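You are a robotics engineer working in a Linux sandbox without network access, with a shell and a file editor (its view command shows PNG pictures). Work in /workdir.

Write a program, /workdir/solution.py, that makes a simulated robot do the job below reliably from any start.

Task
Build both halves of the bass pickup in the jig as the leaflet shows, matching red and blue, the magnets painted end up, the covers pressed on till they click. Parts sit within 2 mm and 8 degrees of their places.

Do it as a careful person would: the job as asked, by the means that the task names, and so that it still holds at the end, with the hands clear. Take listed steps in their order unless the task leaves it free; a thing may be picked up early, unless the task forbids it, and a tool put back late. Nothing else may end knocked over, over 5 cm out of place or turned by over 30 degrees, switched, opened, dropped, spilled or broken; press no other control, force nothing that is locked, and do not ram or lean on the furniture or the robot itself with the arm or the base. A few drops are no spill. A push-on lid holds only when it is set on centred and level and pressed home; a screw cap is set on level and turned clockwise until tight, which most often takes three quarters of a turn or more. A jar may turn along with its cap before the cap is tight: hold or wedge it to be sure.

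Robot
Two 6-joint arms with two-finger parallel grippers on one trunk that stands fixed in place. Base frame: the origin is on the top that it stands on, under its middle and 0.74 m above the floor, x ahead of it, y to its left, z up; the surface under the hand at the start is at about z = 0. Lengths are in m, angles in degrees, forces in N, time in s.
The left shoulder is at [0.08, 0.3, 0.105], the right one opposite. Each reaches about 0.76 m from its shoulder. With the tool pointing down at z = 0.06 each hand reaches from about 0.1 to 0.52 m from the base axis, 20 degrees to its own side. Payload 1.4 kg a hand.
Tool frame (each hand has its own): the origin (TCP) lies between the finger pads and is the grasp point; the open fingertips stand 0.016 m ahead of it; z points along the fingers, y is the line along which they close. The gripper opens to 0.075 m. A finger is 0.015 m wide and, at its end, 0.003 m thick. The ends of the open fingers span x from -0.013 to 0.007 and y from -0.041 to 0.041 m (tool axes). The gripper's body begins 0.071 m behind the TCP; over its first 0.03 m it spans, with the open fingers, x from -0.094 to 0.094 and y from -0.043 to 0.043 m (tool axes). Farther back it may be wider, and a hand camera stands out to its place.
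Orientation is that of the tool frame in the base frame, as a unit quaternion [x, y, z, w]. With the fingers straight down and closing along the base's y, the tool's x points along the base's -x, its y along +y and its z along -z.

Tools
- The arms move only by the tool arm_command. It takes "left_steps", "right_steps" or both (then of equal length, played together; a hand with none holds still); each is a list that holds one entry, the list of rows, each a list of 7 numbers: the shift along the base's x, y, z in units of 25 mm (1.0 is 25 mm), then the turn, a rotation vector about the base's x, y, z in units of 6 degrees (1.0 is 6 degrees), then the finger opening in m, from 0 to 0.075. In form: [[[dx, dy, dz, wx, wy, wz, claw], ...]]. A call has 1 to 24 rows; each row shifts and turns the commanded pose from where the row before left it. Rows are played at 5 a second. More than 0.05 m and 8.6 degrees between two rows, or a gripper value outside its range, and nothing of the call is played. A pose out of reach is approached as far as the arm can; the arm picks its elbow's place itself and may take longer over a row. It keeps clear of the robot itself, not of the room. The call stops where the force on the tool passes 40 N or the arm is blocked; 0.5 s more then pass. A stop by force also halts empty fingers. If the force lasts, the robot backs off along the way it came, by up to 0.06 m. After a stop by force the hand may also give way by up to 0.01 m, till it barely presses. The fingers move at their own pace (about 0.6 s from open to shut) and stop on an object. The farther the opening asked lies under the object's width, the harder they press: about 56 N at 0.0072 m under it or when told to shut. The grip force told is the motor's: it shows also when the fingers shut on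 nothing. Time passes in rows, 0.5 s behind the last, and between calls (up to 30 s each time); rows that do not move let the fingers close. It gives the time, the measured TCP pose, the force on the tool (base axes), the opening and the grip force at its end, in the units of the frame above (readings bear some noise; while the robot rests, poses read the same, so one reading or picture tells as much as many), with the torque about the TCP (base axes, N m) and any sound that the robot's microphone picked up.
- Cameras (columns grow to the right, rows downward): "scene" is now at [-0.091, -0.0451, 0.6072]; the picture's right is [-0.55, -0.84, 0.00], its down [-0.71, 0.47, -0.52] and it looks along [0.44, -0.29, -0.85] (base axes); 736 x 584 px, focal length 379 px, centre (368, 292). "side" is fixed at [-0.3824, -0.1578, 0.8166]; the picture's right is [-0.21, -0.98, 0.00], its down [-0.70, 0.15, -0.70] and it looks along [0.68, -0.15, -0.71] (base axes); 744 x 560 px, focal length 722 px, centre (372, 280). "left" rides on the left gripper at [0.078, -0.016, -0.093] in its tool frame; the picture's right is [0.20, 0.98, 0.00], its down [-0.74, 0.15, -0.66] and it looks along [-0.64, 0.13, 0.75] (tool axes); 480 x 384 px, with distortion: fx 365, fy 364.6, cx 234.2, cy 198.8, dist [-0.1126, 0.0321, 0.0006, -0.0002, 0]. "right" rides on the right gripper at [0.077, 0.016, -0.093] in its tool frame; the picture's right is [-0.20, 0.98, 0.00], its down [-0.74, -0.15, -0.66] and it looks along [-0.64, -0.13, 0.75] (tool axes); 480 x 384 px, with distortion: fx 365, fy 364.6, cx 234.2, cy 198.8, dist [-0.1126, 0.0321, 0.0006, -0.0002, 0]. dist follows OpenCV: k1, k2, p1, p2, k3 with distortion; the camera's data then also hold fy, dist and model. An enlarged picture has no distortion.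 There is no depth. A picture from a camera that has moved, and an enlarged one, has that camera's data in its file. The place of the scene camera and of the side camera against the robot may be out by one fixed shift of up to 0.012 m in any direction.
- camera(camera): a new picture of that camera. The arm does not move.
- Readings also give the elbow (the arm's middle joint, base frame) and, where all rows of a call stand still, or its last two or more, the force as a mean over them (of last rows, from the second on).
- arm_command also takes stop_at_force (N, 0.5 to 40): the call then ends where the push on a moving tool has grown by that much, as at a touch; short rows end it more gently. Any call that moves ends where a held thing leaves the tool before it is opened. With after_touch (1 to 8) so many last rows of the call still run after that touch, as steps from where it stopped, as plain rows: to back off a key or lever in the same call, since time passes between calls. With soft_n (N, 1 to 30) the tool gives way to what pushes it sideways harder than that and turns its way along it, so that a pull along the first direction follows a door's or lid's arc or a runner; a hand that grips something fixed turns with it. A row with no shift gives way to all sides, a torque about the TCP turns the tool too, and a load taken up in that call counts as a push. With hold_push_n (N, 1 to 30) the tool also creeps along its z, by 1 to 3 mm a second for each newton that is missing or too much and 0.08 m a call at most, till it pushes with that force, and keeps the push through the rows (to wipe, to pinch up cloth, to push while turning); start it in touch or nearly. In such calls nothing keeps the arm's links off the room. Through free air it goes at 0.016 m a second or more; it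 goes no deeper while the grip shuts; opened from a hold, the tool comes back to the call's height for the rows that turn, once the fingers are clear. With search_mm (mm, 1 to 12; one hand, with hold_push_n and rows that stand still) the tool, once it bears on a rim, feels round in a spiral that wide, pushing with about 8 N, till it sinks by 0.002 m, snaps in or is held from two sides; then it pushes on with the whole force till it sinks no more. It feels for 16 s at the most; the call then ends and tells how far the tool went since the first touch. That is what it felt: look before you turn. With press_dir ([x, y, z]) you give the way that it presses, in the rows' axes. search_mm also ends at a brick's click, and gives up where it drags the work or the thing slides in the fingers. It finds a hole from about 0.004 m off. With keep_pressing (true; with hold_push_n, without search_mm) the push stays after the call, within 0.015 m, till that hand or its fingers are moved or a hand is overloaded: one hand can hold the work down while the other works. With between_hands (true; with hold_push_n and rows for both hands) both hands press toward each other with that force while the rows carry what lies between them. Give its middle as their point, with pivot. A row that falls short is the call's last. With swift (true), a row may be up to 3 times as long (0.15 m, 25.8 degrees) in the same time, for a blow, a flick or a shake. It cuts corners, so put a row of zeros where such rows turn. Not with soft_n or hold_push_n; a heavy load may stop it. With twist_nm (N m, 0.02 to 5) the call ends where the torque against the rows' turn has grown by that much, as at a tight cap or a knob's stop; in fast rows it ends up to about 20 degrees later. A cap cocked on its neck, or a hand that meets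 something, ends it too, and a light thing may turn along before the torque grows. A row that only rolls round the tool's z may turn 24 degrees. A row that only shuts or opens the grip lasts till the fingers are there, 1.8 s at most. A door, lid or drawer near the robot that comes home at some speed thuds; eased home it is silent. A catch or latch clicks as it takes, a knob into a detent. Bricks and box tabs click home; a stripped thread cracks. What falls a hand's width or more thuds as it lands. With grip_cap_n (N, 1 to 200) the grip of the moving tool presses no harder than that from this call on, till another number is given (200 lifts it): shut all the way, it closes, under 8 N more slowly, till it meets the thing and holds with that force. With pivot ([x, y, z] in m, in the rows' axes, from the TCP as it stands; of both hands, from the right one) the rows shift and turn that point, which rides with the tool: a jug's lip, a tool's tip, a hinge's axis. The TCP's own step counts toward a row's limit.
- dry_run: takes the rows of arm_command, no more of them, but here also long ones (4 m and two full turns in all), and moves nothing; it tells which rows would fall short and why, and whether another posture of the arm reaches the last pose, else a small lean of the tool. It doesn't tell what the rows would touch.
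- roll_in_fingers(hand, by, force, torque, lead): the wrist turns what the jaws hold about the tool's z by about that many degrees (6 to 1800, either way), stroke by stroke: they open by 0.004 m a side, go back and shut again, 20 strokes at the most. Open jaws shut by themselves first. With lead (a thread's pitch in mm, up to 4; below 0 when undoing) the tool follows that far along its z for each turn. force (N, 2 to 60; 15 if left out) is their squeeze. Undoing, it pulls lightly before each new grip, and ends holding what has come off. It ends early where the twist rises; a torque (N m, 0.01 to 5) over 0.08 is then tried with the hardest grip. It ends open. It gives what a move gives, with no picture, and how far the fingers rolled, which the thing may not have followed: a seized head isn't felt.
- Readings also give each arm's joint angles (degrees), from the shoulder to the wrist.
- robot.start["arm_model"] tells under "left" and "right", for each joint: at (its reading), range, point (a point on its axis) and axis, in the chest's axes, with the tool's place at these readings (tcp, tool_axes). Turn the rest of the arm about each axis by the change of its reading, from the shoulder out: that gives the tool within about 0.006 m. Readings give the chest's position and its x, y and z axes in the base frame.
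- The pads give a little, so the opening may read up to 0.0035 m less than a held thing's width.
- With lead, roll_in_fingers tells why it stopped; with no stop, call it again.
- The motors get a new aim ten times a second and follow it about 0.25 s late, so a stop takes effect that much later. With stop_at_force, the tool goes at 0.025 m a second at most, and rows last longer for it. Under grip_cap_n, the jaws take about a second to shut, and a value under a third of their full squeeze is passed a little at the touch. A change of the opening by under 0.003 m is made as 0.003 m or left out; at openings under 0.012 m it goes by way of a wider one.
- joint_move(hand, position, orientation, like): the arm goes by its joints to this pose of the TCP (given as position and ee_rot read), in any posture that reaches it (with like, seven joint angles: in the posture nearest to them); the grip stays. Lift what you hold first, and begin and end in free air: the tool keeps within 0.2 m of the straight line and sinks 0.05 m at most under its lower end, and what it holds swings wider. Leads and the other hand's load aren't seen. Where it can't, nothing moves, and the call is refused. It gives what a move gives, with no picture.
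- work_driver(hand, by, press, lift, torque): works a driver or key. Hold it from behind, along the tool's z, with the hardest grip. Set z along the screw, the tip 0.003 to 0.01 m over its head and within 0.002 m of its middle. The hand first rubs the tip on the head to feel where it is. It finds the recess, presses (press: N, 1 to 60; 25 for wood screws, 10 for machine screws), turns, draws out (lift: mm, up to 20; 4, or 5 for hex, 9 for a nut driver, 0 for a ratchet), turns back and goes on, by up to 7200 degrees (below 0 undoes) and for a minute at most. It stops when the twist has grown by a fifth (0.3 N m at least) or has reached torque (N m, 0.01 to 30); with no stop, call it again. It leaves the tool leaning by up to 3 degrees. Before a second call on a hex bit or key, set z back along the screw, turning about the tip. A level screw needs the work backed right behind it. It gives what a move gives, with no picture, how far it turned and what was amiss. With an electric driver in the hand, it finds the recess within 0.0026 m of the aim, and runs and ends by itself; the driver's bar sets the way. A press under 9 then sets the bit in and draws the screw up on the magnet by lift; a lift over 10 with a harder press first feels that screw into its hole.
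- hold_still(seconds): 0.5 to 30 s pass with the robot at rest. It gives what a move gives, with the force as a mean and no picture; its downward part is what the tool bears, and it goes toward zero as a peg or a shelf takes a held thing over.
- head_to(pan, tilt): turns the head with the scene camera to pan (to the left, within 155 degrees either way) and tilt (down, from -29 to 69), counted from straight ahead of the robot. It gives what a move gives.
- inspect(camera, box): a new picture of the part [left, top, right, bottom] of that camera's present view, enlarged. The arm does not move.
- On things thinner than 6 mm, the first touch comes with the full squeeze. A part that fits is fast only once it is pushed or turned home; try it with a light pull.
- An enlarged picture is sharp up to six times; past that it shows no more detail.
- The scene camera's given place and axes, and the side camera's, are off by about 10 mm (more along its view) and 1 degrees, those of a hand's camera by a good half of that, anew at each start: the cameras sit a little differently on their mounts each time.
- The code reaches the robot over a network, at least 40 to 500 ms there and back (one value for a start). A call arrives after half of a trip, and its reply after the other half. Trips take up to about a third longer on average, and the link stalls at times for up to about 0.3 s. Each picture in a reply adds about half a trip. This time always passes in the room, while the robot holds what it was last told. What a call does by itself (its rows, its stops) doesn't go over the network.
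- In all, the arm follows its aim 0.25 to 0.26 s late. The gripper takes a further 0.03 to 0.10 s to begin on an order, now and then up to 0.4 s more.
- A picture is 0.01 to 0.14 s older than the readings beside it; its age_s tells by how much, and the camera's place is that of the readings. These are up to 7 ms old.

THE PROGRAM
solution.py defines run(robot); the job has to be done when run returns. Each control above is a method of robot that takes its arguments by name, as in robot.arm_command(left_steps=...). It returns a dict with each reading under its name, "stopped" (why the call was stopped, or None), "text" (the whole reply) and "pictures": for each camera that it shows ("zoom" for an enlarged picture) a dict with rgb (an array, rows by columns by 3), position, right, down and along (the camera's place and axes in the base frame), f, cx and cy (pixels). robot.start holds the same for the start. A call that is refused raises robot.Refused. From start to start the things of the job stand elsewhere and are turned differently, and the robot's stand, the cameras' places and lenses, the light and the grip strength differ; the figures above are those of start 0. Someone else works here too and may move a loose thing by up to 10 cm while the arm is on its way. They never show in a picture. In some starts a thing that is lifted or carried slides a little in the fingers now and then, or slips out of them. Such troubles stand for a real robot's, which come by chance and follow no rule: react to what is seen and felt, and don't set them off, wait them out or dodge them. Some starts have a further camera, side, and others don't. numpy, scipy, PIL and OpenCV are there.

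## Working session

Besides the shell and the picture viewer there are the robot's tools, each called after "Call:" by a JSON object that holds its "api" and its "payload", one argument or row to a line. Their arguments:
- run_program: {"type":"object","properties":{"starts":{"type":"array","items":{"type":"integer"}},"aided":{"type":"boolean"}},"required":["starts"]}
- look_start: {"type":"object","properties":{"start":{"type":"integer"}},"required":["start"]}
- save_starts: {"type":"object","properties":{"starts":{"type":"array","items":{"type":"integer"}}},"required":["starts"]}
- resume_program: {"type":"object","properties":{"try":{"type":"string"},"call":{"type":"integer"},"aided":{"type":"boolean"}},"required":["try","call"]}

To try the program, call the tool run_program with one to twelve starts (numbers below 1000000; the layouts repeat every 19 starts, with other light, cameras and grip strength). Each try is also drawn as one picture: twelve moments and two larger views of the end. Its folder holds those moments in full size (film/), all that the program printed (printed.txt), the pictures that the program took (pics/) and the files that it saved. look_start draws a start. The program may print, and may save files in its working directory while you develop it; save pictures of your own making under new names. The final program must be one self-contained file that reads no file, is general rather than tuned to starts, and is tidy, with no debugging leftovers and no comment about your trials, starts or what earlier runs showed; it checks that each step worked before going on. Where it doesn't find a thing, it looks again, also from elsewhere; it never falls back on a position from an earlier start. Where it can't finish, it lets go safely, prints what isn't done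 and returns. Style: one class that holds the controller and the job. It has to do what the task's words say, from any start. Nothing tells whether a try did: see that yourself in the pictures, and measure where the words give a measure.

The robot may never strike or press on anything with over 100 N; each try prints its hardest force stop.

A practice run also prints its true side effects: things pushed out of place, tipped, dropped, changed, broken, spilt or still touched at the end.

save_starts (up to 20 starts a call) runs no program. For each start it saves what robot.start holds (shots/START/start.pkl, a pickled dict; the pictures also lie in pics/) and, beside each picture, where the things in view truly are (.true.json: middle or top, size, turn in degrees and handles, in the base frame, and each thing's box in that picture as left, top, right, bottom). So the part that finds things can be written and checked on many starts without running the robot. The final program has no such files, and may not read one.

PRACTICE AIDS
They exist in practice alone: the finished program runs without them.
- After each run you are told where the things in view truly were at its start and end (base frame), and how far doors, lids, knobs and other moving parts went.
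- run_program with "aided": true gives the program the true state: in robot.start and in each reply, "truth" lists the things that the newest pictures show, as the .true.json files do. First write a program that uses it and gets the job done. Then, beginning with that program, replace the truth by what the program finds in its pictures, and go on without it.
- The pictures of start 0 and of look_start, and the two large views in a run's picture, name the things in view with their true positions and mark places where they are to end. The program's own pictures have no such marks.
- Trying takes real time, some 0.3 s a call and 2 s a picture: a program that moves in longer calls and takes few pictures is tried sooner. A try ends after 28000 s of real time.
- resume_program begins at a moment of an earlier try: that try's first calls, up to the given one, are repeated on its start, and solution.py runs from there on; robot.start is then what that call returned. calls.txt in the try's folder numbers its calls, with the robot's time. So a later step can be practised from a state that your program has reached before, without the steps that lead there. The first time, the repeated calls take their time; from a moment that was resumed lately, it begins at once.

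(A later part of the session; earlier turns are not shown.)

```bash
cd /workdir && cat src/e_spot.py
```

```text
# ---------------------------------------------------------------- spotting things by their colour

CELL = 2.0
MAP_HEIGHT = 12.0
METAL_AREA = 8              # square millimetres of bare metal that tell of a magnet lying on a coil
SORTS = {("holder", None): ("brown", 2), ("cover", None): ("cream", 2), ("coil", "red"): ("red", 1),
         ("coil", "blue"): ("blue", 1), ("plate", None): ("brass", 2), ("magnet", "red"): ("red", 4),
         ("magnet", "blue"): ("blue", 4)}       # kind and colour: shade and count
FLOORS = {"jig": JIG_TOP, "holder": 12.0, "plate": PLATE_FLOOR, "coil": 14.0, "cover": 12.0}


def colour_map(view):
    """The view as a map from above, its cells sorted by how their colour differs from the table's wood."""
    eye = view.pose[:3, 3]
    border = on_plane(view, np.mgrid[0:1:5j, 0:1:5j].reshape(2, -1).T * view.size, MAP_HEIGHT)[:, :2]
    low = np.max([border.min(axis=0), eye[:2] - 2 * eye[2], (-500, -1100)], axis=0)
    high = np.min([border.max(axis=0), eye[:2] + 2 * eye[2], (900, 1100)], axis=0)
    x, y = np.meshgrid(*(np.arange(a, b, CELL) for a, b in zip(low, high)))
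    points = np.dstack([x, y, np.full_like(x, MAP_HEIGHT)])
    pixels = project(view, apply(inv(view.pose), points))
    seen = in_picture(view, pixels, 0)
    red, green, blue = np.moveaxis(np.log(sample(view.rgb, pixels) + 6), 2, 0)
    greener, bluer = green - red, blue - green
    woody = seen & (greener > -0.55) & (greener < -0.15) & (bluer > -0.9) & (bluer < -0.3) & (red > 4.2)
    usual = [np.median(channel[woody]) if woody.sum() > 0.05 * seen.sum() else value
             for channel, value in ((greener, -0.34), (bluer, -0.55), (green, 4.6))]
    greener, bluer, lighter = greener - usual[0], bluer - usual[1], green - usual[2]
    woody = 1.0 * (seen & (np.abs(greener) < 0.12) & (np.abs(bluer) < 0.2))
    greener, bluer, lighter = (channel - cv2.blur(channel * woody, (90, 90)) / (cv2.blur(woody, (90, 90)) + 0.02)
                               for channel in (greener, bluer, lighter))
    masks = {"red": (greener < np.where(bluer > 0.1, -0.25, -0.45)) & (red > 3.8),
             "blue": (bluer > 0.7) & (greener + bluer > 1.15) & (blue > 3.7),
             "brass": (2 * greener - bluer > 0.16) & (greener > -0.2) & (np.hypot(greener, bluer) > 0.15),
             "cream": (greener > 0.17) & (bluer > 0.1) & (lighter > 0.25),
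             "brown": (np.abs(greener) < 0.25) & (bluer > 0.06) & (bluer < 0.5) & (lighter < 0),
             "wood": (np.abs(greener) < 0.12) & (np.abs(bluer) < 0.2)}
    return SimpleNamespace(points=points, eye=eye, masks={name: np.float32(mask & seen) for name, mask in masks.items()})


def patches(chart, shade, half_length, half_width, height):
    """Pose on the table and clearness of each patch of this shade and size."""
    reach = int((np.hypot(half_length, half_width) + 14) / CELL)
    y, x = np.mgrid[-reach:reach + 1, -reach:reach + 1] * CELL
    turns, scores = np.arange(0, np.pi, np.pi / 18 if half_length > half_width else np.pi), []
    for turn in turns:
        beyond = np.maximum(np.abs(x * np.cos(turn) + y * np.sin(turn)) - half_length,
                            np.abs(y * np.cos(turn) - x * np.sin(turn)) - half_width)
        inside, around = beyond < 0, (beyond > 2) & (beyond < 9)
        scores.append(cv2.filter2D(chart.masks[shade], -1, inside / inside.sum() - 1.5 * around / around.sum()))
    best = cv2.blur(np.max(scores, axis=0), (3, 3)) * (cv2.blur(chart.masks["wood"], (70, 70)) > 0.1)
    result = []
    while best.max() > 0.3 and len(result) < 40:
        row, column = np.unravel_index(best.argmax(), best.shape)
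        turn = turns[np.argmax([score[row, column] for score in scores])]
        result.append((pose(*at_height(chart.eye, chart.points[row, column], height)[:2], rz=turn), best.max()))
        cv2.circle(best, (int(column), int(row)), int((half_length + 6) / CELL), 0, -1)
    return result


def spot_jig(view, parts):
    """The pose of the jig with these parts on it, found from the red and the blue label, or None."""
    chart, fits = colour_map(view), []
    reds, blues = (patches(chart, colour, 32, 9, JIG_TOP) for colour in NESTS)
    for red, blue in ((red[:2, 3], blue[:2, 3]) for red, _ in reds for blue, _ in blues):
        if 80 < norm(blue - red) < 112:
            guess = pose(*(red + blue) / 2, rz=np.arctan2(*(blue - red)[::-1])) @ pose(y=31)
            fits.append(fit_around(view, jig_edges, guess, [20, 20, 12, 1.2, 1.2, 6], (6, 4, 2, 1, 1),
                                   [body_of(part, guess) for part in parts]))
    best = max(fits, key=lambda fit: fit.merit, default=None)
    return best.pose if best and best.share > 0.6 else None


def spot_leaflet(view):
    """The pose of the leaflet's foot, found among the straight borders of the table's wood, or None."""
    chart, fits = colour_map(view), []
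    wood = cv2.medianBlur(np.uint8(255 * chart.masks["wood"]), 9)
    border = cv2.morphologyEx(wood, cv2.MORPH_GRADIENT, np.ones((3, 3)))
    lines = cv2.HoughLinesP(border, 1, DEG, 70, minLineLength=200 / CELL, maxLineGap=40 / CELL)
    for line in () if lines is None else lines.reshape(-1, 2, 2):
        ends = at_height(chart.eye, chart.points[line[:, 1], line[:, 0]], 0)
        frame = pose(*ends.mean(axis=0), rz=np.arctan2(*(ends[1] - ends[0])[1::-1]))
        frame = frame @ pose(rz=np.pi * (apply(inv(frame), chart.eye)[1] > 0))
        slack = norm(ends[1] - ends[0]) / 2 - LEAFLET[1, 0]
        fits += [fit_edges(view, leaflet_edges, frame @ pose(shift), [50, 50, 5, 1, 1, 8], (30, 20, 10, 5, 3))
                 for shift in (-slack, 0, slack)]
    best = max(fits, key=lambda fit: fit.merit, default=None)
    return best.pose if best and best.share > 0.45 else None


def fit_thing(view, thing, spread, doubt, blockers, rounds=2):
    """Fits a thing that lies within the doubt of its pose. spread: across, up (mm), lean and turn (degrees).

    Rims have parallel edges that a fit can mix up, so it is begun anew beside, before and behind its result.
    """
    across, up, tip, turn = spread
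    roll, turn = 0.05 if thing.kind == "fallen magnet" else tip, 0.05 if thing.kind == "magnet" else turn
    spread, model = [across, across, up, roll, tip, turn], edges_of(thing)
    reaches = [doubt] + [reach for reach in (3, 2, 1.2, 0.7, 0.4, 0.3) if reach < doubt]
    best = fit_around(view, model, thing.pose, spread, reaches, blockers)
    sight = best.pose[:3, 3] - view.pose[:3, 3]
    shifts = [(0, 0), (-1.5, 0), (1.5, 0), (-3, 0), (3, 0), (0, -1.8), (0, 1.8)]
    for _ in range(rounds if best.share > 0.3 else 0):
        guesses = [pose(*sight * scale) @ best.pose @ pose(*shift) for shift in shifts for scale in (0, -0.025, 0.025)]
        rival = max((fit_edges(view, model, guess, spread, (1.0, 0.6, 0.3), blockers, thing.pose) for guess in guesses),
                    key=lambda fit: fit.merit)
        if rival.merit < 1.04 * best.merit:
            break
        best = rival
    return best


def hole_is_empty(view, mouth, blockers):
    """Whether a coil's hole shows dark where a magnet's painted top would be seen; None if that is hidden."""
    eye = view.pose[:3, 3]
    spot = at_height(eye, apply(mouth, (0, 0, 2.5)), mouth[2, 3])
    points = np.vstack([spot + box(0.8, 0.8, 0, 0)[::2], apply(mouth, box(2, 9, 0, 0)[::2])])
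    pixels = project(view, apply(inv(view.pose), points))
    colours, seen = np.log(sample(view.rgb, pixels[None])[0] + 6), in_picture(view, pixels) & ~hidden(points, blockers, eye)
    if seen[:4].all() and seen[4:].any():
        return bool(norm(colours[:4].mean(axis=0) - colours[4:][seen[4:]], axis=1).min() > 1.3)
    return None


def rests_on(point, support, margin=3):
    return (np.abs(apply(inv(support.pose), point)[:2]) < np.subtract(SIZES[support.kind][:2], margin)).all()


def stood(eye, point, height, supports, kind):
    """Where the point truly lies that is seen there and is that high over the underside of a thing of this kind."""
    floors = [0.0]
    for support in supports:
        floor = support.pose[2, 3] + FLOORS.get(support.kind, 0) - 6 * ((kind, support.kind) == ("magnet", "holder"))
        if support.kind in FLOORS and rests_on(at_height(eye, point, floor + height), support):
            floors.append(floor)
    return at_height(eye, point, max(floors) + height)


def paint_near(view, point, colour):
    """The middle of the dab of that paint which is seen near the point."""
    points = apply(inv(view.pose), point) + np.mgrid[-24:25, -24:25, :1].T[0]
    paint = np.log(sample(view.rgb, project(view, points)) + 20) @ PAINT[colour]
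    dab = (cv2.GaussianBlur(paint, (0, 0), 3) - cv2.GaussianBlur(paint, (0, 0), 7))[10:-10, 10:-10]
    return apply(view.pose, points[10:-10, 10:-10][np.unravel_index(dab.argmax(), dab.shape)])


def tumbles(view, thing, supports, dropped):
    """The other ways in which a thing that is seen there may lie, each with the spread for its fit."""
    eye, part = view.pose[:3, 3], sort_of(thing)[0]
    if part == "magnet":
        paint = paint_near(view, apply(thing.pose, PAINT_MIDDLES[thing.kind]), thing.colour)
        lies = [*product(range(0, 360, 30), (0, 50)), (0, 90)] if dropped else [*product(range(0, 360, 30), [0])]
        for kind, middle in PAINT_MIDDLES.items():
            place = stood(eye, paint, middle[2], supports, kind)
            for turn, dip in np.radians([(0, 0)] if kind == "magnet" else lies):
                frame = pose(*place, rz=turn) @ pose(ry=dip) @ inv(pose(*middle))
                yield make_thing(kind, thing.colour, frame), (4, 2, 1 + 8 * np.sin(2 * dip), 20)
    elif part != "holder":
        top = SIZES[part][2]
        for rise, tip in product((4, 12), [(0, 0), (0, 0.25), (0, -0.25), *product((0.4, -0.4), (0, 0.2, -0.2))]):
            place = at_height(eye, apply(thing.pose, (0, 0, top)), thing.pose[2, 3] + top + rise)
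            frame = pose(*place, rz=heading(thing.pose)) @ pose(0, 0, 0, *tip) @ pose(z=-top)
            yield make_thing(part, thing.colour, frame), (8, 8, 12, 10)
        if dropped and "upturned " + part in SIZES:
            yield make_thing("upturned " + part, None, thing.pose), (8, 4, 3, 10)


def likeness(view, magnet, colour, shifts):
    """For each shift of a magnet, how well its outline matches the view; zero where its paint does not."""
    def pixels(points):
        return project(view, apply(inv(view.pose), apply(magnet.pose, points) + shifts[:, None]))

    def painted(middle, size):
        return np.log(sample(view.rgb, pixels(middle + box(size, size, -size, size))) + 20) @ PAINT[colour] > 0.35

    edges = edges_of(magnet)(apply(inv(magnet.pose), view.pose[:3, 3]))
    outline = pixels(edges[:, :3])
    along = (pixels(edges[:, :3] + edges[:, 3:6]) - outline).mean(axis=0)
    along *= 0.5 * norm(along, axis=1).max() / norm(along, axis=1, keepdims=True)
    ahead, across = (norm(sample(view.rgb, outline + step) - sample(view.rgb, outline - step), axis=2)
                     for step in (along, along[:, ::-1] * (-1, 1)))
    bare = magnet.kind == "magnet" or painted((-4, 0, 4), 1.5).mean(axis=1) < 0.3
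    return np.mean((across - ahead) / (across + ahead + 6), axis=1) * bare * painted(PAINT_MIDDLES[magnet.kind], 1.7).all(1)


def metal_on(view, coil, blockers):
    """The points of a coil's top, a millimetre apart, before which bare metal is seen."""
    points = apply(coil.pose, np.mgrid[-26:27, -10:11, 14:15].reshape(3, -1).T)
    pixels = project(view, apply(inv(view.pose), points))
    colours = np.log(sample(view.rgb, pixels[None])[0] + 20)
    pale = np.ptp(colours, axis=1) < 0.45 * np.median(np.ptp(colours, axis=1))
    bright = colours.min(axis=1) > np.median(colours.min(axis=1)) + 0.25
    return points[pale & bright & in_picture(view, pixels) & ~hidden(points, blockers, view.pose[:3, 3], 2)]


def outline_guesses(view, ground, blockers):
    """How a magnet may stand or lie on a coil or label of its own colour, where only its outline shows."""
    a, b, height = np.add(SIZES[ground.kind], np.multiply((8, 8, 0), ground.kind == "label"))
    shifts = np.mgrid[-a:a:0.8, -b:b:0.8, :1].reshape(3, -1).T @ ground.pose[:3, :3].T
    for kind, turns, dips in (("magnet", [0], [0]), ("fallen magnet", range(0, 360, 15), [0, 0.3, -0.3])):
        magnets = [make_thing(kind, None, ground.pose @ pose(z=height, rz=turn * DEG)) for turn in turns]
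        scores = np.array([likeness(view, magnet, ground.colour, shifts) for magnet in magnets])
        scores *= ~hidden(corners_of(magnets[0]).mean(axis=0) + shifts, blockers, view.pose[:3, 3])
        for _ in range(4):
            turn, place = np.unravel_index(scores.argmax(), scores.shape)
            scores[turn] *= norm(shifts - shifts[place], axis=1) > 3
            for dip in dips:
                yield make_thing(kind, None, pose(*shifts[place]) @ magnets[turn].pose @ pose(z=4, ry=dip) @ pose(z=-4))


def metal_guesses(view, metal):
    """How a magnet may lie whose bare end is seen before these points. Either end may dip into a hole."""
    for dip, turn, back in product((0, 0.45, -0.45), range(0, 360, 20), (2, 5.5)):
        place = at_height(view.pose[:3, 3], np.median(metal, axis=0), metal[0, 2] + 5 + 5 * dip)
        yield make_thing("fallen magnet", None, pose(*place, rz=turn * DEG) @ pose(ry=dip) @ pose(back, 0, -4))


def fit_stray(view, ground, blockers):
    """The best fit of a magnet that has dropped on a coil or label, with its dip left out."""
    metal, fits = metal_on(view, ground, blockers) if ground.kind == "coil" else (), []
    certain = len(metal) > METAL_AREA
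    for guess in metal_guesses(view, metal) if certain else outline_guesses(view, ground, blockers):
        fit = fit_thing(view, guess, (2.5, 1.5, 4, 10), 1.3 if certain else 1, blockers, rounds=0)
        alike = likeness(view, make_thing(guess.kind, None, fit.pose), ground.colour, np.zeros((1, 3)))[0] > 0
        fit.share = fit.share * np.sqrt(fit.in_sight) * (alike or 0.9 * certain) + 0.15 * certain
        fit.kind, fit.pose = guess.kind, levelled(fit.pose @ pose(z=4), corners_of(ground)[1, 2])
        fits.append(fit)
    return max(fits, key=lambda fit: fit.share)


def spot_strays(view, colour, blockers, things):
    """Fits of the magnets that a close view shows on the coils and labels of their colour among these things."""
    fits = []
    for ground in (thing for thing in things if thing.colour == colour and thing.kind in ("coil", "label")):
        middle, frame = apply(inv(view.pose), ground.pose[:3, 3]), ground.pose
        if not (0 < 3 * middle[2] < view.focal[0] and in_picture(view, project(view, middle), -100)):
            continue
        if ground.kind == "coil":
            fit = fit_thing(view, ground, (6, 1.5, 0.5, 1), 4, blockers)
            if fit.share < 0.6:
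                continue
            frame = fit.pose
        seated = [grown(body_of(thing, frame @ inv(ground.pose)), 0.5) for thing in things if thing.kind == "magnet"]
        fits.append(fit_stray(view, make_thing(ground.kind, colour, frame), blockers + seated))
    return [fit for fit in fits if fit.share > 0.62]


def fit_loose(view, thing, doubt, blockers, supports, dropped, sure=True):
    """Fits a loose thing as it is noted and, if that fits poorly, as it may have tumbled. The fit tells the kind.

    Only a thing that has been dropped or is sure to be there is worth that. An outstretched hand may also be
    some millimetres higher or lower than it reads.
    """
    kind, spread = thing.kind, (2 * doubt, 2, 1.5, 8)
    fit = fit_thing(view, thing, spread, doubt, blockers)
    if lean(view.pose @ DOWN) > 70 * DEG:
        fit = max(fit, *(fit_thing(view, make_thing(kind, thing.colour, raised(thing.pose, rise)), spread, doubt, blockers)
                         for rise in (-7, -3.5, 3.5, 7)), key=lambda fit: fit.merit)
    if (sure or dropped) and fit.share < 0.75 and fit.in_sight > 0.4:
        rivals = [(fit_thing(view, rival, spread, 3, blockers, rounds=0), rival, spread)
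                  for rival, spread in tumbles(view, make_thing(kind, thing.colour, fit.pose), supports, dropped)]
        for rough, rival, spread in sorted(rivals, key=lambda entry: entry[0].share - 0.1 * lean(entry[1].pose))[-1:]:
            rival.pose = rough.pose
            fine = fit_thing(view, rival, spread, 1, blockers)
            if fine.share > max(0.65, fit.share + (0.25 if rival.kind == "upturned plate" else 0.12)):
                fit, kind = fine, rival.kind
    fit.kind, fit.pose = kind, fit.pose if lean(fit.pose) > (8 if "magnet" in kind else 4) * DEG else levelled(fit.pose)
    return fit


def spot_things(view, blockers, known, fixed, lost):
    """The loose things in a view. They may rest on known or fixed things, and a lost sort may have tumbled."""
    strays = spot_strays(view, lost[1], blockers, fixed) if lost and lost[0] == "magnet" else ()
    chart, things = colour_map(view), [make_thing(fit.kind, lost[1], fit.pose, fit.share + 0.8) for fit in strays]
    for (kind, colour), (shade, count) in SORTS.items():
        if list(map(sort_of, fixed)).count((kind, colour)) == count:
            continue
        height, small, dropped = SIZES[kind][2], kind == "magnet", (kind, colour) == lost
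        for guess, score in patches(chart, shade, *SIZES[kind]):
            supports = [other for other in (*things, *known, *fixed) if small or other.kind == "jig"]
            top = stood(chart.eye, apply(guess, (0, 0, height)), height, supports, kind)[None]
            taken = [body_of(other) for other in things if not small or other.colour == colour]
            taken += [body_of(other) for other in fixed
                      if (other.colour == colour if colour else kind in (other.kind, "holder"))]
            if hidden(top, blockers, chart.eye)[0] or hidden(at_height(chart.eye, top, 0), taken, chart.eye, 2)[0]:
                continue
            guess[:3, 3] = top[0] - (0, 0, height)
            fit = fit_loose(view, make_thing(kind, colour, guess), 2.5 if small else 4, blockers, supports, dropped, False)
            if fit.share > max(0.55, 1.15 - score) and fit.in_sight > 0.4:
                if fit.kind == kind and abs(fit.pose[2, 3] - guess[2, 3]) < 4 and lean(fit.pose) < DEG:
                    fit.pose[2, 3] = guess[2, 3]
                things.append(make_thing(fit.kind, colour, fit.pose, fit.share + score))
    return things
```

```bash
cd /workdir && cat src/n_look.py src/o_plan.py
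```

```text
    # ------------------------------------------------------------ looking

    def overview(self, camera):
        """A fixed camera's whole view, pieced together from enlarged pictures."""
        plain = self.robot.camera(camera=camera)["pictures"][camera]
        zoom, size = int(np.ceil(1100 / plain["f"])), np.array(plain["rgb"].shape[1::-1])
        whole = {key: plain[key] for key in ("position", "right", "down", "along")}
        whole.update({key: zoom * plain[key] for key in ("f", "cx", "cy")}, rgb=cv2.resize(plain["rgb"], zoom * size))
        for tile in np.ndindex(zoom, zoom):
            left, top, right, bottom = np.r_[tile * size // zoom, np.add(tile, 1) * size // zoom].tolist()
            piece = self.robot.inspect(camera=camera, box=[left, top, right, bottom])["pictures"]["zoom"]
            gain, scale = plain["rgb"][top:bottom, left:right].mean() / piece["rgb"].mean(), whole["f"] / piece["f"]
            shift = [whole[key] - 0.5 - scale * (piece[key] - 0.5) for key in ("cx", "cy")]
            cv2.warpAffine(cv2.convertScaleAbs(piece["rgb"], alpha=gain), np.c_[scale * np.eye(2), shift],
                           zoom * size, whole["rgb"], borderMode=cv2.BORDER_TRANSPARENT)
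        return make_view(whole)

    def look(self, arm, point=None, span=None):
        """The hand camera's view; given a point, enlarged to that span round it."""
        camera, lens = self.tool(arm) @ arm.mount, arm.lens
        if point is None:
            picture = self.robot.camera(camera=arm.name)["pictures"][arm.name]
        else:
            seen = apply(inv(camera), point)
            half = lens.size / 2 * min(1, span * lens.focal[0] / max(seen[2], 1) / lens.size[0])
            middle = np.clip(project(lens, seen), half, lens.size - half)
            area = np.r_[middle - half, middle + half].round().astype(int).tolist()
            picture = self.robot.inspect(camera=arm.name, box=area)["pictures"]["zoom"]
        view = make_view(picture)
        view.pose = camera
        return view

    def look_at(self, arm, thing, margin):
        return self.look(arm, corners_of(thing).mean(axis=0), 2.5 * (max(SIZES[thing.kind][0], 9) + margin))

    def fingers(self, arm):
        squeeze = 2.0 if arm.opening == 0 else 0.0
        return [planes(apply(self.tool(arm), corners)) for corners in finger_bodies(arm.gap + squeeze)]

    def fixed_views(self):
        """Views from the head and the side, each set right by where it shows the jig."""
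        pan, tilt = self.robot.start["head pan, tilt"]
        for arm in self.arms:
            self.park(arm)
        for camera, turn in (("scene", 0), ("side", 0), ("scene", -50), ("scene", 50)):
            if camera not in self.robot.start["pictures"]:
                continue
            self.robot.head_to(pan=float(pan + turn), tilt=68.0 if turn else float(tilt))
            view = self.overview(camera)
            seen = spot_jig(view, self.built)
            if seen is not None:
                self.jig = levelled(seen, 0) if self.jig is None else self.jig
                self.corrections[camera] = inv(view.pose) @ self.jig @ inv(seen) @ view.pose
            if camera in self.corrections:
                view.pose = view.pose @ self.corrections[camera]
                leaflet = spot_leaflet(view) if self.leaflet is None or (camera, turn) == ("scene", 0) else None
                self.leaflet = self.leaflet if leaflet is None else leaflet
                yield view, []

    def take_stand(self, arm, tool):
        """Takes the open hand to a pose for a look, if there is ample room. Returns whether it did."""
        posture, arm.opening = posture_for(arm, tool), 75.0
        return (posture is not None and clearance(balls_at(arm, posture, 75), self.obstacles(arm)) > 15
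                and self.travel(arm, tool))

    def jig_stands(self, arm):
        """Takes the hand over the jig, turned to one side after another, and yields at each."""
        outward = self.jig[:2, 3] - arm.points[0, :2]
        short = max(0, norm(outward) - 350)
        for turn in (-40, 40, -20, 20, 0):
            tool = (pose(*self.jig[:2, 3], 115, rz=np.arctan2(outward[1], outward[0]))
                    @ pose(-short, ry=-short / 1200) @ pose(rz=turn * DEG / (1 + short / 60)) @ DOWN)
            if self.take_stand(arm, tool):
                yield

    def jig_views(self):
        """Views from the builder's hand of the jig's surroundings and of its halves."""
        arm = self.builder
        self.engage(arm)
        for _ in islice(self.jig_stands(arm), 2):
            for middle in (None, *(apply(self.jig, (x, -10, 28)) for x, _ in NESTS.values())):
                yield self.look(arm, middle, 125), self.fingers(arm)

    def hand_views(self):
        """Views from both hands as they sweep over the table round the jig."""
        for arm in self.arms:
            for radius, way in ((170, 1), (340, -1)):
                for bearing in np.radians(np.arange(-140, 141, 28)) * way:
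                    tool = pose(*arm.points[0, :2], 130, rz=bearing) @ pose(radius, ry=-radius / 4000) @ DOWN
                    if norm(tool[:2, 3] - self.jig[:2, 3]) < 480:
                        self.engage(arm)
                        if self.take_stand(arm, tool):
                            yield self.look(arm), self.fingers(arm)

    def fixed_things(self):
        """The jig, its labels and the parts in it."""
        labels = [make_thing("label", colour, pose(x, LABEL_ROW, JIG_TOP)) for colour, (x, _) in NESTS.items()]
        return [make_thing(thing.kind, thing.colour, self.jig @ thing.pose)
                for thing in (make_thing("jig", None, np.eye(4)), *labels, *self.built)]

    def note(self, view, blockers, lost=None):
        """Adds the loose things in a view to those that are known, and corrects those that it shows from near."""
        if self.leaflet is not None:
            blockers = blockers + [planes(apply(self.leaflet, LEAFLET_ZONE))]
        unmatched = list(self.loose)
        for thing in spot_things(view, blockers + self.trunk, self.loose, self.fixed_things(), lost):
            place = thing.pose[:3, 3]
            gaps = [norm(other.pose[:3, 3] - place) if sort_of(other) == sort_of(thing) else np.inf for other in unmatched]
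            if min(gaps, default=np.inf) > 20:
                thing.trust -= 0.5 * sum(norm(mirage - place) < 20 for mirage in self.mirages)
                self.loose.append(thing)
                self.tabletop.append(place[:2])
                continue
            known = unmatched.pop(np.argmin(gaps))
            if norm(place - view.pose[:3, 3]) < 270 and (thing.kind == known.kind or sort_of(thing) == lost):
                known.kind, known.pose = thing.kind, turned_like(thing.kind, thing.pose, known.pose)

    def forget(self, thing):
        self.loose = [other for other in self.loose if other is not thing]

    def give_up_on(self, thing, reason):
        self.forget(thing)
        self.mirages.append(thing.pose[:3, 3])
        raise Setback(f"the {thing.kind} {reason}")

    def stock(self, sort):
        return [thing for thing in self.loose if sort in (None, sort_of(thing))]

    def lacks(self, sort):
        """Whether a part of this sort is neither built in nor clearly seen."""
        return sum(sort_of(thing) == sort and thing.trust > 1.3 for thing in self.loose + self.built) < SORTS[sort][1]

    def search(self, sort=None):
        """Looks round, from one place after another, until a thing of that sort (else of any) shows clearly."""
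        def clear_ones():
            return sum(thing.trust > 1 for thing in self.stock(sort))

        if sort is not None:            # a part that has dropped on the jig is in the way, so it is sought first
            before = clear_ones()
            for view, blockers in self.jig_views():
                self.note(view, blockers, sort)
            if clear_ones() > before:
                return
        for views in (self.fixed_views, self.hand_views):
            for view, blockers in views():
                self.note(view, blockers, sort)
                if clear_ones():
                    return
            if self.jig is None:
                raise Setback("the jig is nowhere to be seen")
        if not self.stock(sort):
            raise Failure("the part is nowhere to be seen")

    def find_mount(self, arm):
        """Measures where the camera sits on the hand from how it sees the fingers."""
        view = self.look(arm)
        fit = max((fit_around(view, lambda eye: finger_edges(eye, arm.gap), pose(*view.pose[:3, 2] * depth) @ self.tool(arm),
                              [6, 6, 6, 0.4, 0.4, 0.4], (5, 3, 2, 1, 1)) for depth in (0, -9, 9, -18, 18)),
                  key=lambda fit: fit.merit)
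        if fit.share > arm.mount_share:
            arm.mount, arm.mount_share = inv(fit.pose) @ view.pose, fit.share

    def sight_jig(self, arm):
        """Finds the jig in the hand's view, and corrects the arm's model by it."""
        view, blockers = self.look(arm), self.fingers(arm) + [body_of(part, self.jig) for part in self.built]
        steps = (0,) if arm.sightings else (0, -30, 30)
        fit = max((fit_around(view, jig_edges, self.jig @ pose(x, y), [20, 20, 10, 4, 4, 6], (10, 6, 4, 3, 2, 1, 1), blockers)
                   for x in steps for y in steps), key=lambda fit: fit.merit)
        if fit.share > (0.7 if arm is self.builder else 0.53):
            arm.sightings.append((arm.angles - arm.offset, inv(view.pose) @ fit.pose))
            fit_arm(arm, self.jig)

    def calibrate(self, arm):
        """Shows the jig to the hand's camera from two sides."""
        ready, arm.sightings = tool_pose(arm, READY)[:3, 3] - arm.shift, []
        for _ in self.jig_stands(arm):
            if arm.mount_share < 0.8:
                self.find_mount(arm)
            self.sight_jig(arm)
            if len(arm.sightings) == 2:
                break
        if arm is self.builder:         # the robot's own frame lies where the readings place it
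            self.trunk = trunk_bodies((tool_pose(arm, READY + arm.offset)[:3, 3] - ready) * (1, 1, 0), self.arms)

    def relocate(self, arm, thing, doubt):
        """Measures a loose thing that lies within the doubt of where it is noted."""
        view, fixed = self.look_at(arm, thing, 10 + 2 * doubt), self.fixed_things()
        blockers = self.fingers(arm) + [grown(body_of(fixed[0]), -1)]
        fit = fit_loose(view, thing, doubt, blockers, self.loose + fixed, sort_of(thing) in self.dropped)
        if "magnet" in thing.kind and thing.pose[2, 3] > JIG_TOP - 5 and fit.share < 0.8:
            strays = [stray for stray in spot_strays(view, thing.colour, self.fingers(arm), fixed)
                      if norm((stray.pose - thing.pose)[:3, 3]) < 15]
            fit = max(strays, key=lambda stray: stray.share, default=fit)
        if fit.share < 0.55:
            self.give_up_on(thing, "is not where it was")
        thing.kind, thing.pose = fit.kind, turned_like(fit.kind, fit.pose, thing.pose)

    def measure_hold(self, arm, view=None):
        """Measures how the load sits in the fingers, in which it may have slid. Returns whether it was made out."""
        load, fits = arm.load, []
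        load.pose = self.tool(arm) @ arm.hold
        doubts, view = (1, 5) if view else (3, 6), view or self.look_at(arm, load, 8)
        for doubt, tip in zip(doubts, (1.5, 6)):
            if not fits or fits[0].share < 0.6:
                fits.append(fit_thing(view, load, (doubt, doubt, tip, 1), doubt, self.fingers(arm)))
        fit = fits[-1] if fits[-1].merit > 1.3 * fits[0].merit else fits[0]
        if fit.share < 0.35:
            return False
        if "magnet" in load.kind:       # too small for its size to tell its distance
            sight = fit.pose[:3, 3] - view.pose[:3, 3]
            fit.pose[:3, 3] += sight * (norm(load.pose[:3, 3] - view.pose[:3, 3]) / norm(sight) - 1)
        load.pose, arm.hold = fit.pose, inv(self.tool(arm)) @ fit.pose
        return True

    def measure_jig(self, arm, view, jig, newcomer, thorough=False):
        """The jig's pose in a close view, part of which the newcomer may hide."""
        blockers = self.fingers(arm) + [body_of(newcomer)] + [grown(body_of(part, jig), 0.5) for part in self.built]
        fit = (fit_around if thorough else fit_edges)(view, jig_edges, jig, [4, 4, 2, 0.6, 0.6, 1], (3, 2, 1, 0.5), blockers)
        if fit.share < 0.55:
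            if thorough:
                raise Setback("the jig is not to be made out")
            return self.measure_jig(arm, view, jig, newcomer, True)
        return fit.pose

    def measure_seated(self, view, jig, part, blockers):
        """Fits a part that sits in the jig with some play, and notes its pose if it is clear."""
        blockers = blockers + bracket_bodies(jig) + [body_of(other, jig) for other in self.built if other is not part]
        fit = (fit_edges if part.kind == "plate" else fit_around)(
            view, edges_of(part), jig @ part.pose, [0.7, 0.7, 0.1, 0.2, 0.2, 1], (1.2, 0.7, 0.4), blockers)
        if fit.share > 0.7 and fit.merit > 20:
            part.pose = levelled(inv(jig) @ fit.pose, part.pose[2, 3])
        return fit

    # ------------------------------------------------------------ planning

    def tall_obstacles(self, arm):
        """The robot's other parts, the leaflet and the wall behind it, each with a margin."""
        other = self.arms[arm is self.arms[0]]
        bodies = [grown(body, 4) for body in self.trunk] + [grown(planes(balls_at(other, PARKED, 75)[:, :3]), 45)]
        if self.leaflet is not None:
            bodies += [planes(apply(self.leaflet, LEAFLET_ZONE)),
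                       planes(apply(self.leaflet @ pose(y=700), box(2000, 500, -500, 1500)))]
        return bodies

    def obstacles(self, arm, without=None):
        return (self.tall_obstacles(arm) + bracket_bodies(self.jig)
                + [body_of(thing) for thing in self.fixed_things() + self.loose if thing is not without])

    def room_at(self, arm, tool, gap, obstacles, lift=CARRY_HEIGHT):
        """The clearance on the way down to a tool pose; none at all if the arm can't go that way."""
        low = posture_for(arm, tool)
        path = None if low is None else rising_path(arm, low, lift)
        if path is None:
            return -np.inf
        balls = np.vstack([balls_at(arm, path[i], gap) for i in (0, 1, -1)])
        in_joints = min(np.abs(arm.limits.T + arm.offset - low).min(), low[2] - 20 * DEG) / DEG / 2
        return min(clearance(balls, obstacles), under_camera(arm, tool), in_joints)

    def approach(self, seat, hold, obstacles):
        """The pose in which a part that is held so goes best into its seat, or None."""
        turns = (0, 180, 20, -20, 160, -160) if seat.kind == "magnet" else (0, 180)
        options = []
        for turn in turns:
            goal = seat_pose(seat, self.jig) @ pose(rz=turn * DEG)
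            room = self.room_at(self.builder, goal @ inv(hold), 45, obstacles, ENTRY_DEPTHS[seat.kind] + 25)
            options.append((min(room, 12) - (turn % 180 > 0), goal))
        room, goal = max(options, key=lambda option: option[0])
        return goal if room > 3 else None

    def plans(self, thing, seat, arms):
        """The ways to take a thing, the best first. A direct one lets it go into the seat as it is held."""
        obstacles = {arm.name: self.obstacles(arm, thing) for arm in arms}
        tall, queue = self.tall_obstacles(self.builder), []
        for grasp in grasps(thing):
            for arm in arms:
                direct = grasp.use == "insert" and arm is self.builder and seat is not None
                cost = grasp.cost + RELAY_COST * (not direct) + 50 * (arm is not self.builder)
                heapq.heappush(queue, (cost, len(queue), False, SimpleNamespace(**vars(grasp), arm=arm, direct=direct)))
        while queue:
            cost, order, checked, plan = heapq.heappop(queue)
            if checked:
                yield plan
                continue
            tool = thing.pose @ plan.tool
            room = self.room_at(plan.arm, tool, plan.opening, obstacles[plan.arm.name])
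            if room > -SQUEEZE:
                if plan.direct and self.approach(seat, plan.hold, tall) is None:
                    plan.direct, cost = False, cost + RELAY_COST
                cost += 80 * sum(apart(tool, failed) < 45 for failed in self.shunned)
                heapq.heappush(queue, (cost + 100 / np.clip(room, 1, 15) + 100 * max(0, 1 - room), order, True, plan))

    def free_spots(self, arm, seat):
        """Poses in which the arm can set its load down so that the builder can take it well, the nearest first."""
        load, ease, obstacles = arm.load, eased(arm), self.obstacles(arm)
        table = planes(np.vstack([self.tabletop, (0, 0), *(other.points[0, :2] for other in self.arms)]))
        places = np.mgrid[0:600:20, -700:700:20, 5:6].reshape(3, -1).T
        room = np.min([outside(body, places) for body in obstacles], axis=0) - SIZES[load.kind][0]
        reach = norm(places[:, :2] - self.builder.points[0, :2], axis=1)
        cost = (norm(places - self.tool(arm)[:3, 3], axis=1) / 10 + np.abs(reach - 300) / 5 - np.minimum(room, 45)
                + 3 * np.maximum(outside(table, places[:, :2]) + 25, 0))
        usable = (room > 15) & (reach > 170) & (reach < 430) & (outside(table, places[:, :2]) < 0)
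        for x, y, _ in places[usable][np.argsort(cost[usable])][:60]:
            bearing = np.arctan2(y - arm.points[0, 1], x - arm.points[0, 0])
            for turn in np.radians([0, 30, -30, 60, -60, 90, -90]):
                goal = pose(x, y, rz=bearing + turn - heading(inv(arm.hold) @ DOWN))
                if self.room_for_load(arm, goal @ ease) > 5:
                    plan = next(self.plans(make_thing(load.kind, load.colour, goal), seat, [self.builder]), None)
                    if plan and (plan.direct or plan.use == "turn over" or seat is None):
                        yield goal @ ease

    def room_for_load(self, arm, goal):
        """The clearance of the hand and its load when that is set down in this pose."""
        obstacles = self.obstacles(arm)
        return min(self.room_at(arm, goal @ inv(arm.hold), arm.gap + 16, obstacles),
                   clearance(carried(part_balls(arm.load.kind), raised(goal, 4)), obstacles) - 3)

    def routes(self, arm, goal):
        """Paths to a posture that keep clear of everything known, the shortest first."""
        start, obstacles = arm.angles, self.obstacles(arm)

        def room(angles):
            balls = balls_at(arm, angles, max(arm.gap, arm.opening))
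            if arm.load is not None:
                balls = np.vstack([balls, carried(part_balls(arm.load.kind), tool_pose(arm, angles) @ arm.hold)])
            return clearance(balls, obstacles)

        def swung(posture, like):
            return np.r_[like[0], posture[1:5], like[5]]

        shapes = [posture_for(arm, pose(*arm.points[0, :2] + (radius, 0), height, ry=(90 - height) / 250) @ DOWN)
                  for radius, height in ((320, 90), (230, 90), (300, 150), (160, 130))]
        shapes = [shape for shape in shapes if shape is not None] + [PARKED]
        middle = (start + goal) / 2
        detours = [[]] + [[swung(shape, like)] for shape in shapes[:-1] for like in (middle, goal, start)]
        detours += [[swung(shape, start * roll), swung(shape, goal * roll)]
                    for shape in shapes for roll in (np.ones(6), np.arange(6) < 5)]
        least = min(room(start), room(goal))
        for needed in (min(8, least - 1), min(0, least - 3)):
            for stops in detours:
                path = [step for a, b in zip([start, *stops], [*stops, goal]) for step in level_path(arm, a, b)]
                if all(room(angles) > needed for angles in path):
                    yield path

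    def first_refused(self, arm, postures):
        """The index of the first of these postures that the robot would not reach, or None."""
        steps = [[row for row, _ in self.rows(arm, [angles - arm.offset for angles in postures], split=False)]]
        short = re.search(r"fall short: row (\d+)", self.robot.dry_run(**{arm.name + "_steps": steps})["text"])
        return int(short[1]) - 1 if short else None

    def travel(self, arm, tool, height=0.0, leeway=1.0):
        """Takes the tool to that height over a pose to which it can go down. Returns whether there was a way."""
        low = posture_for(arm, tool)
        up = None if low is None else rising_path(arm, low, height)
        for path in islice(self.routes(arm, up[-1]), 8) if up else ():
            samples = [path[i] for i in np.linspace(0, len(path) - 1, 13, endpoint=False).astype(int)]
            refused = self.first_refused(arm, samples + up[::-2] + postures_round(low, leeway))
            if refused is None:
                self.move(arm, path)
                return True
            if refused >= len(samples) - 1:
                break
        return False

    def park(self, arm):
        if not is_parked(arm):
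            path = None if self.jig is None else next(self.routes(arm, PARKED), None)
            self.move(arm, path or level_path(arm, arm.angles, PARKED))

    def engage(self, arm):
        """Gets an arm ready to work, with the other one out of its way."""
        self.park(self.arms[arm is self.arms[0]])
        if arm.sightings is None:
            self.calibrate(arm)
```

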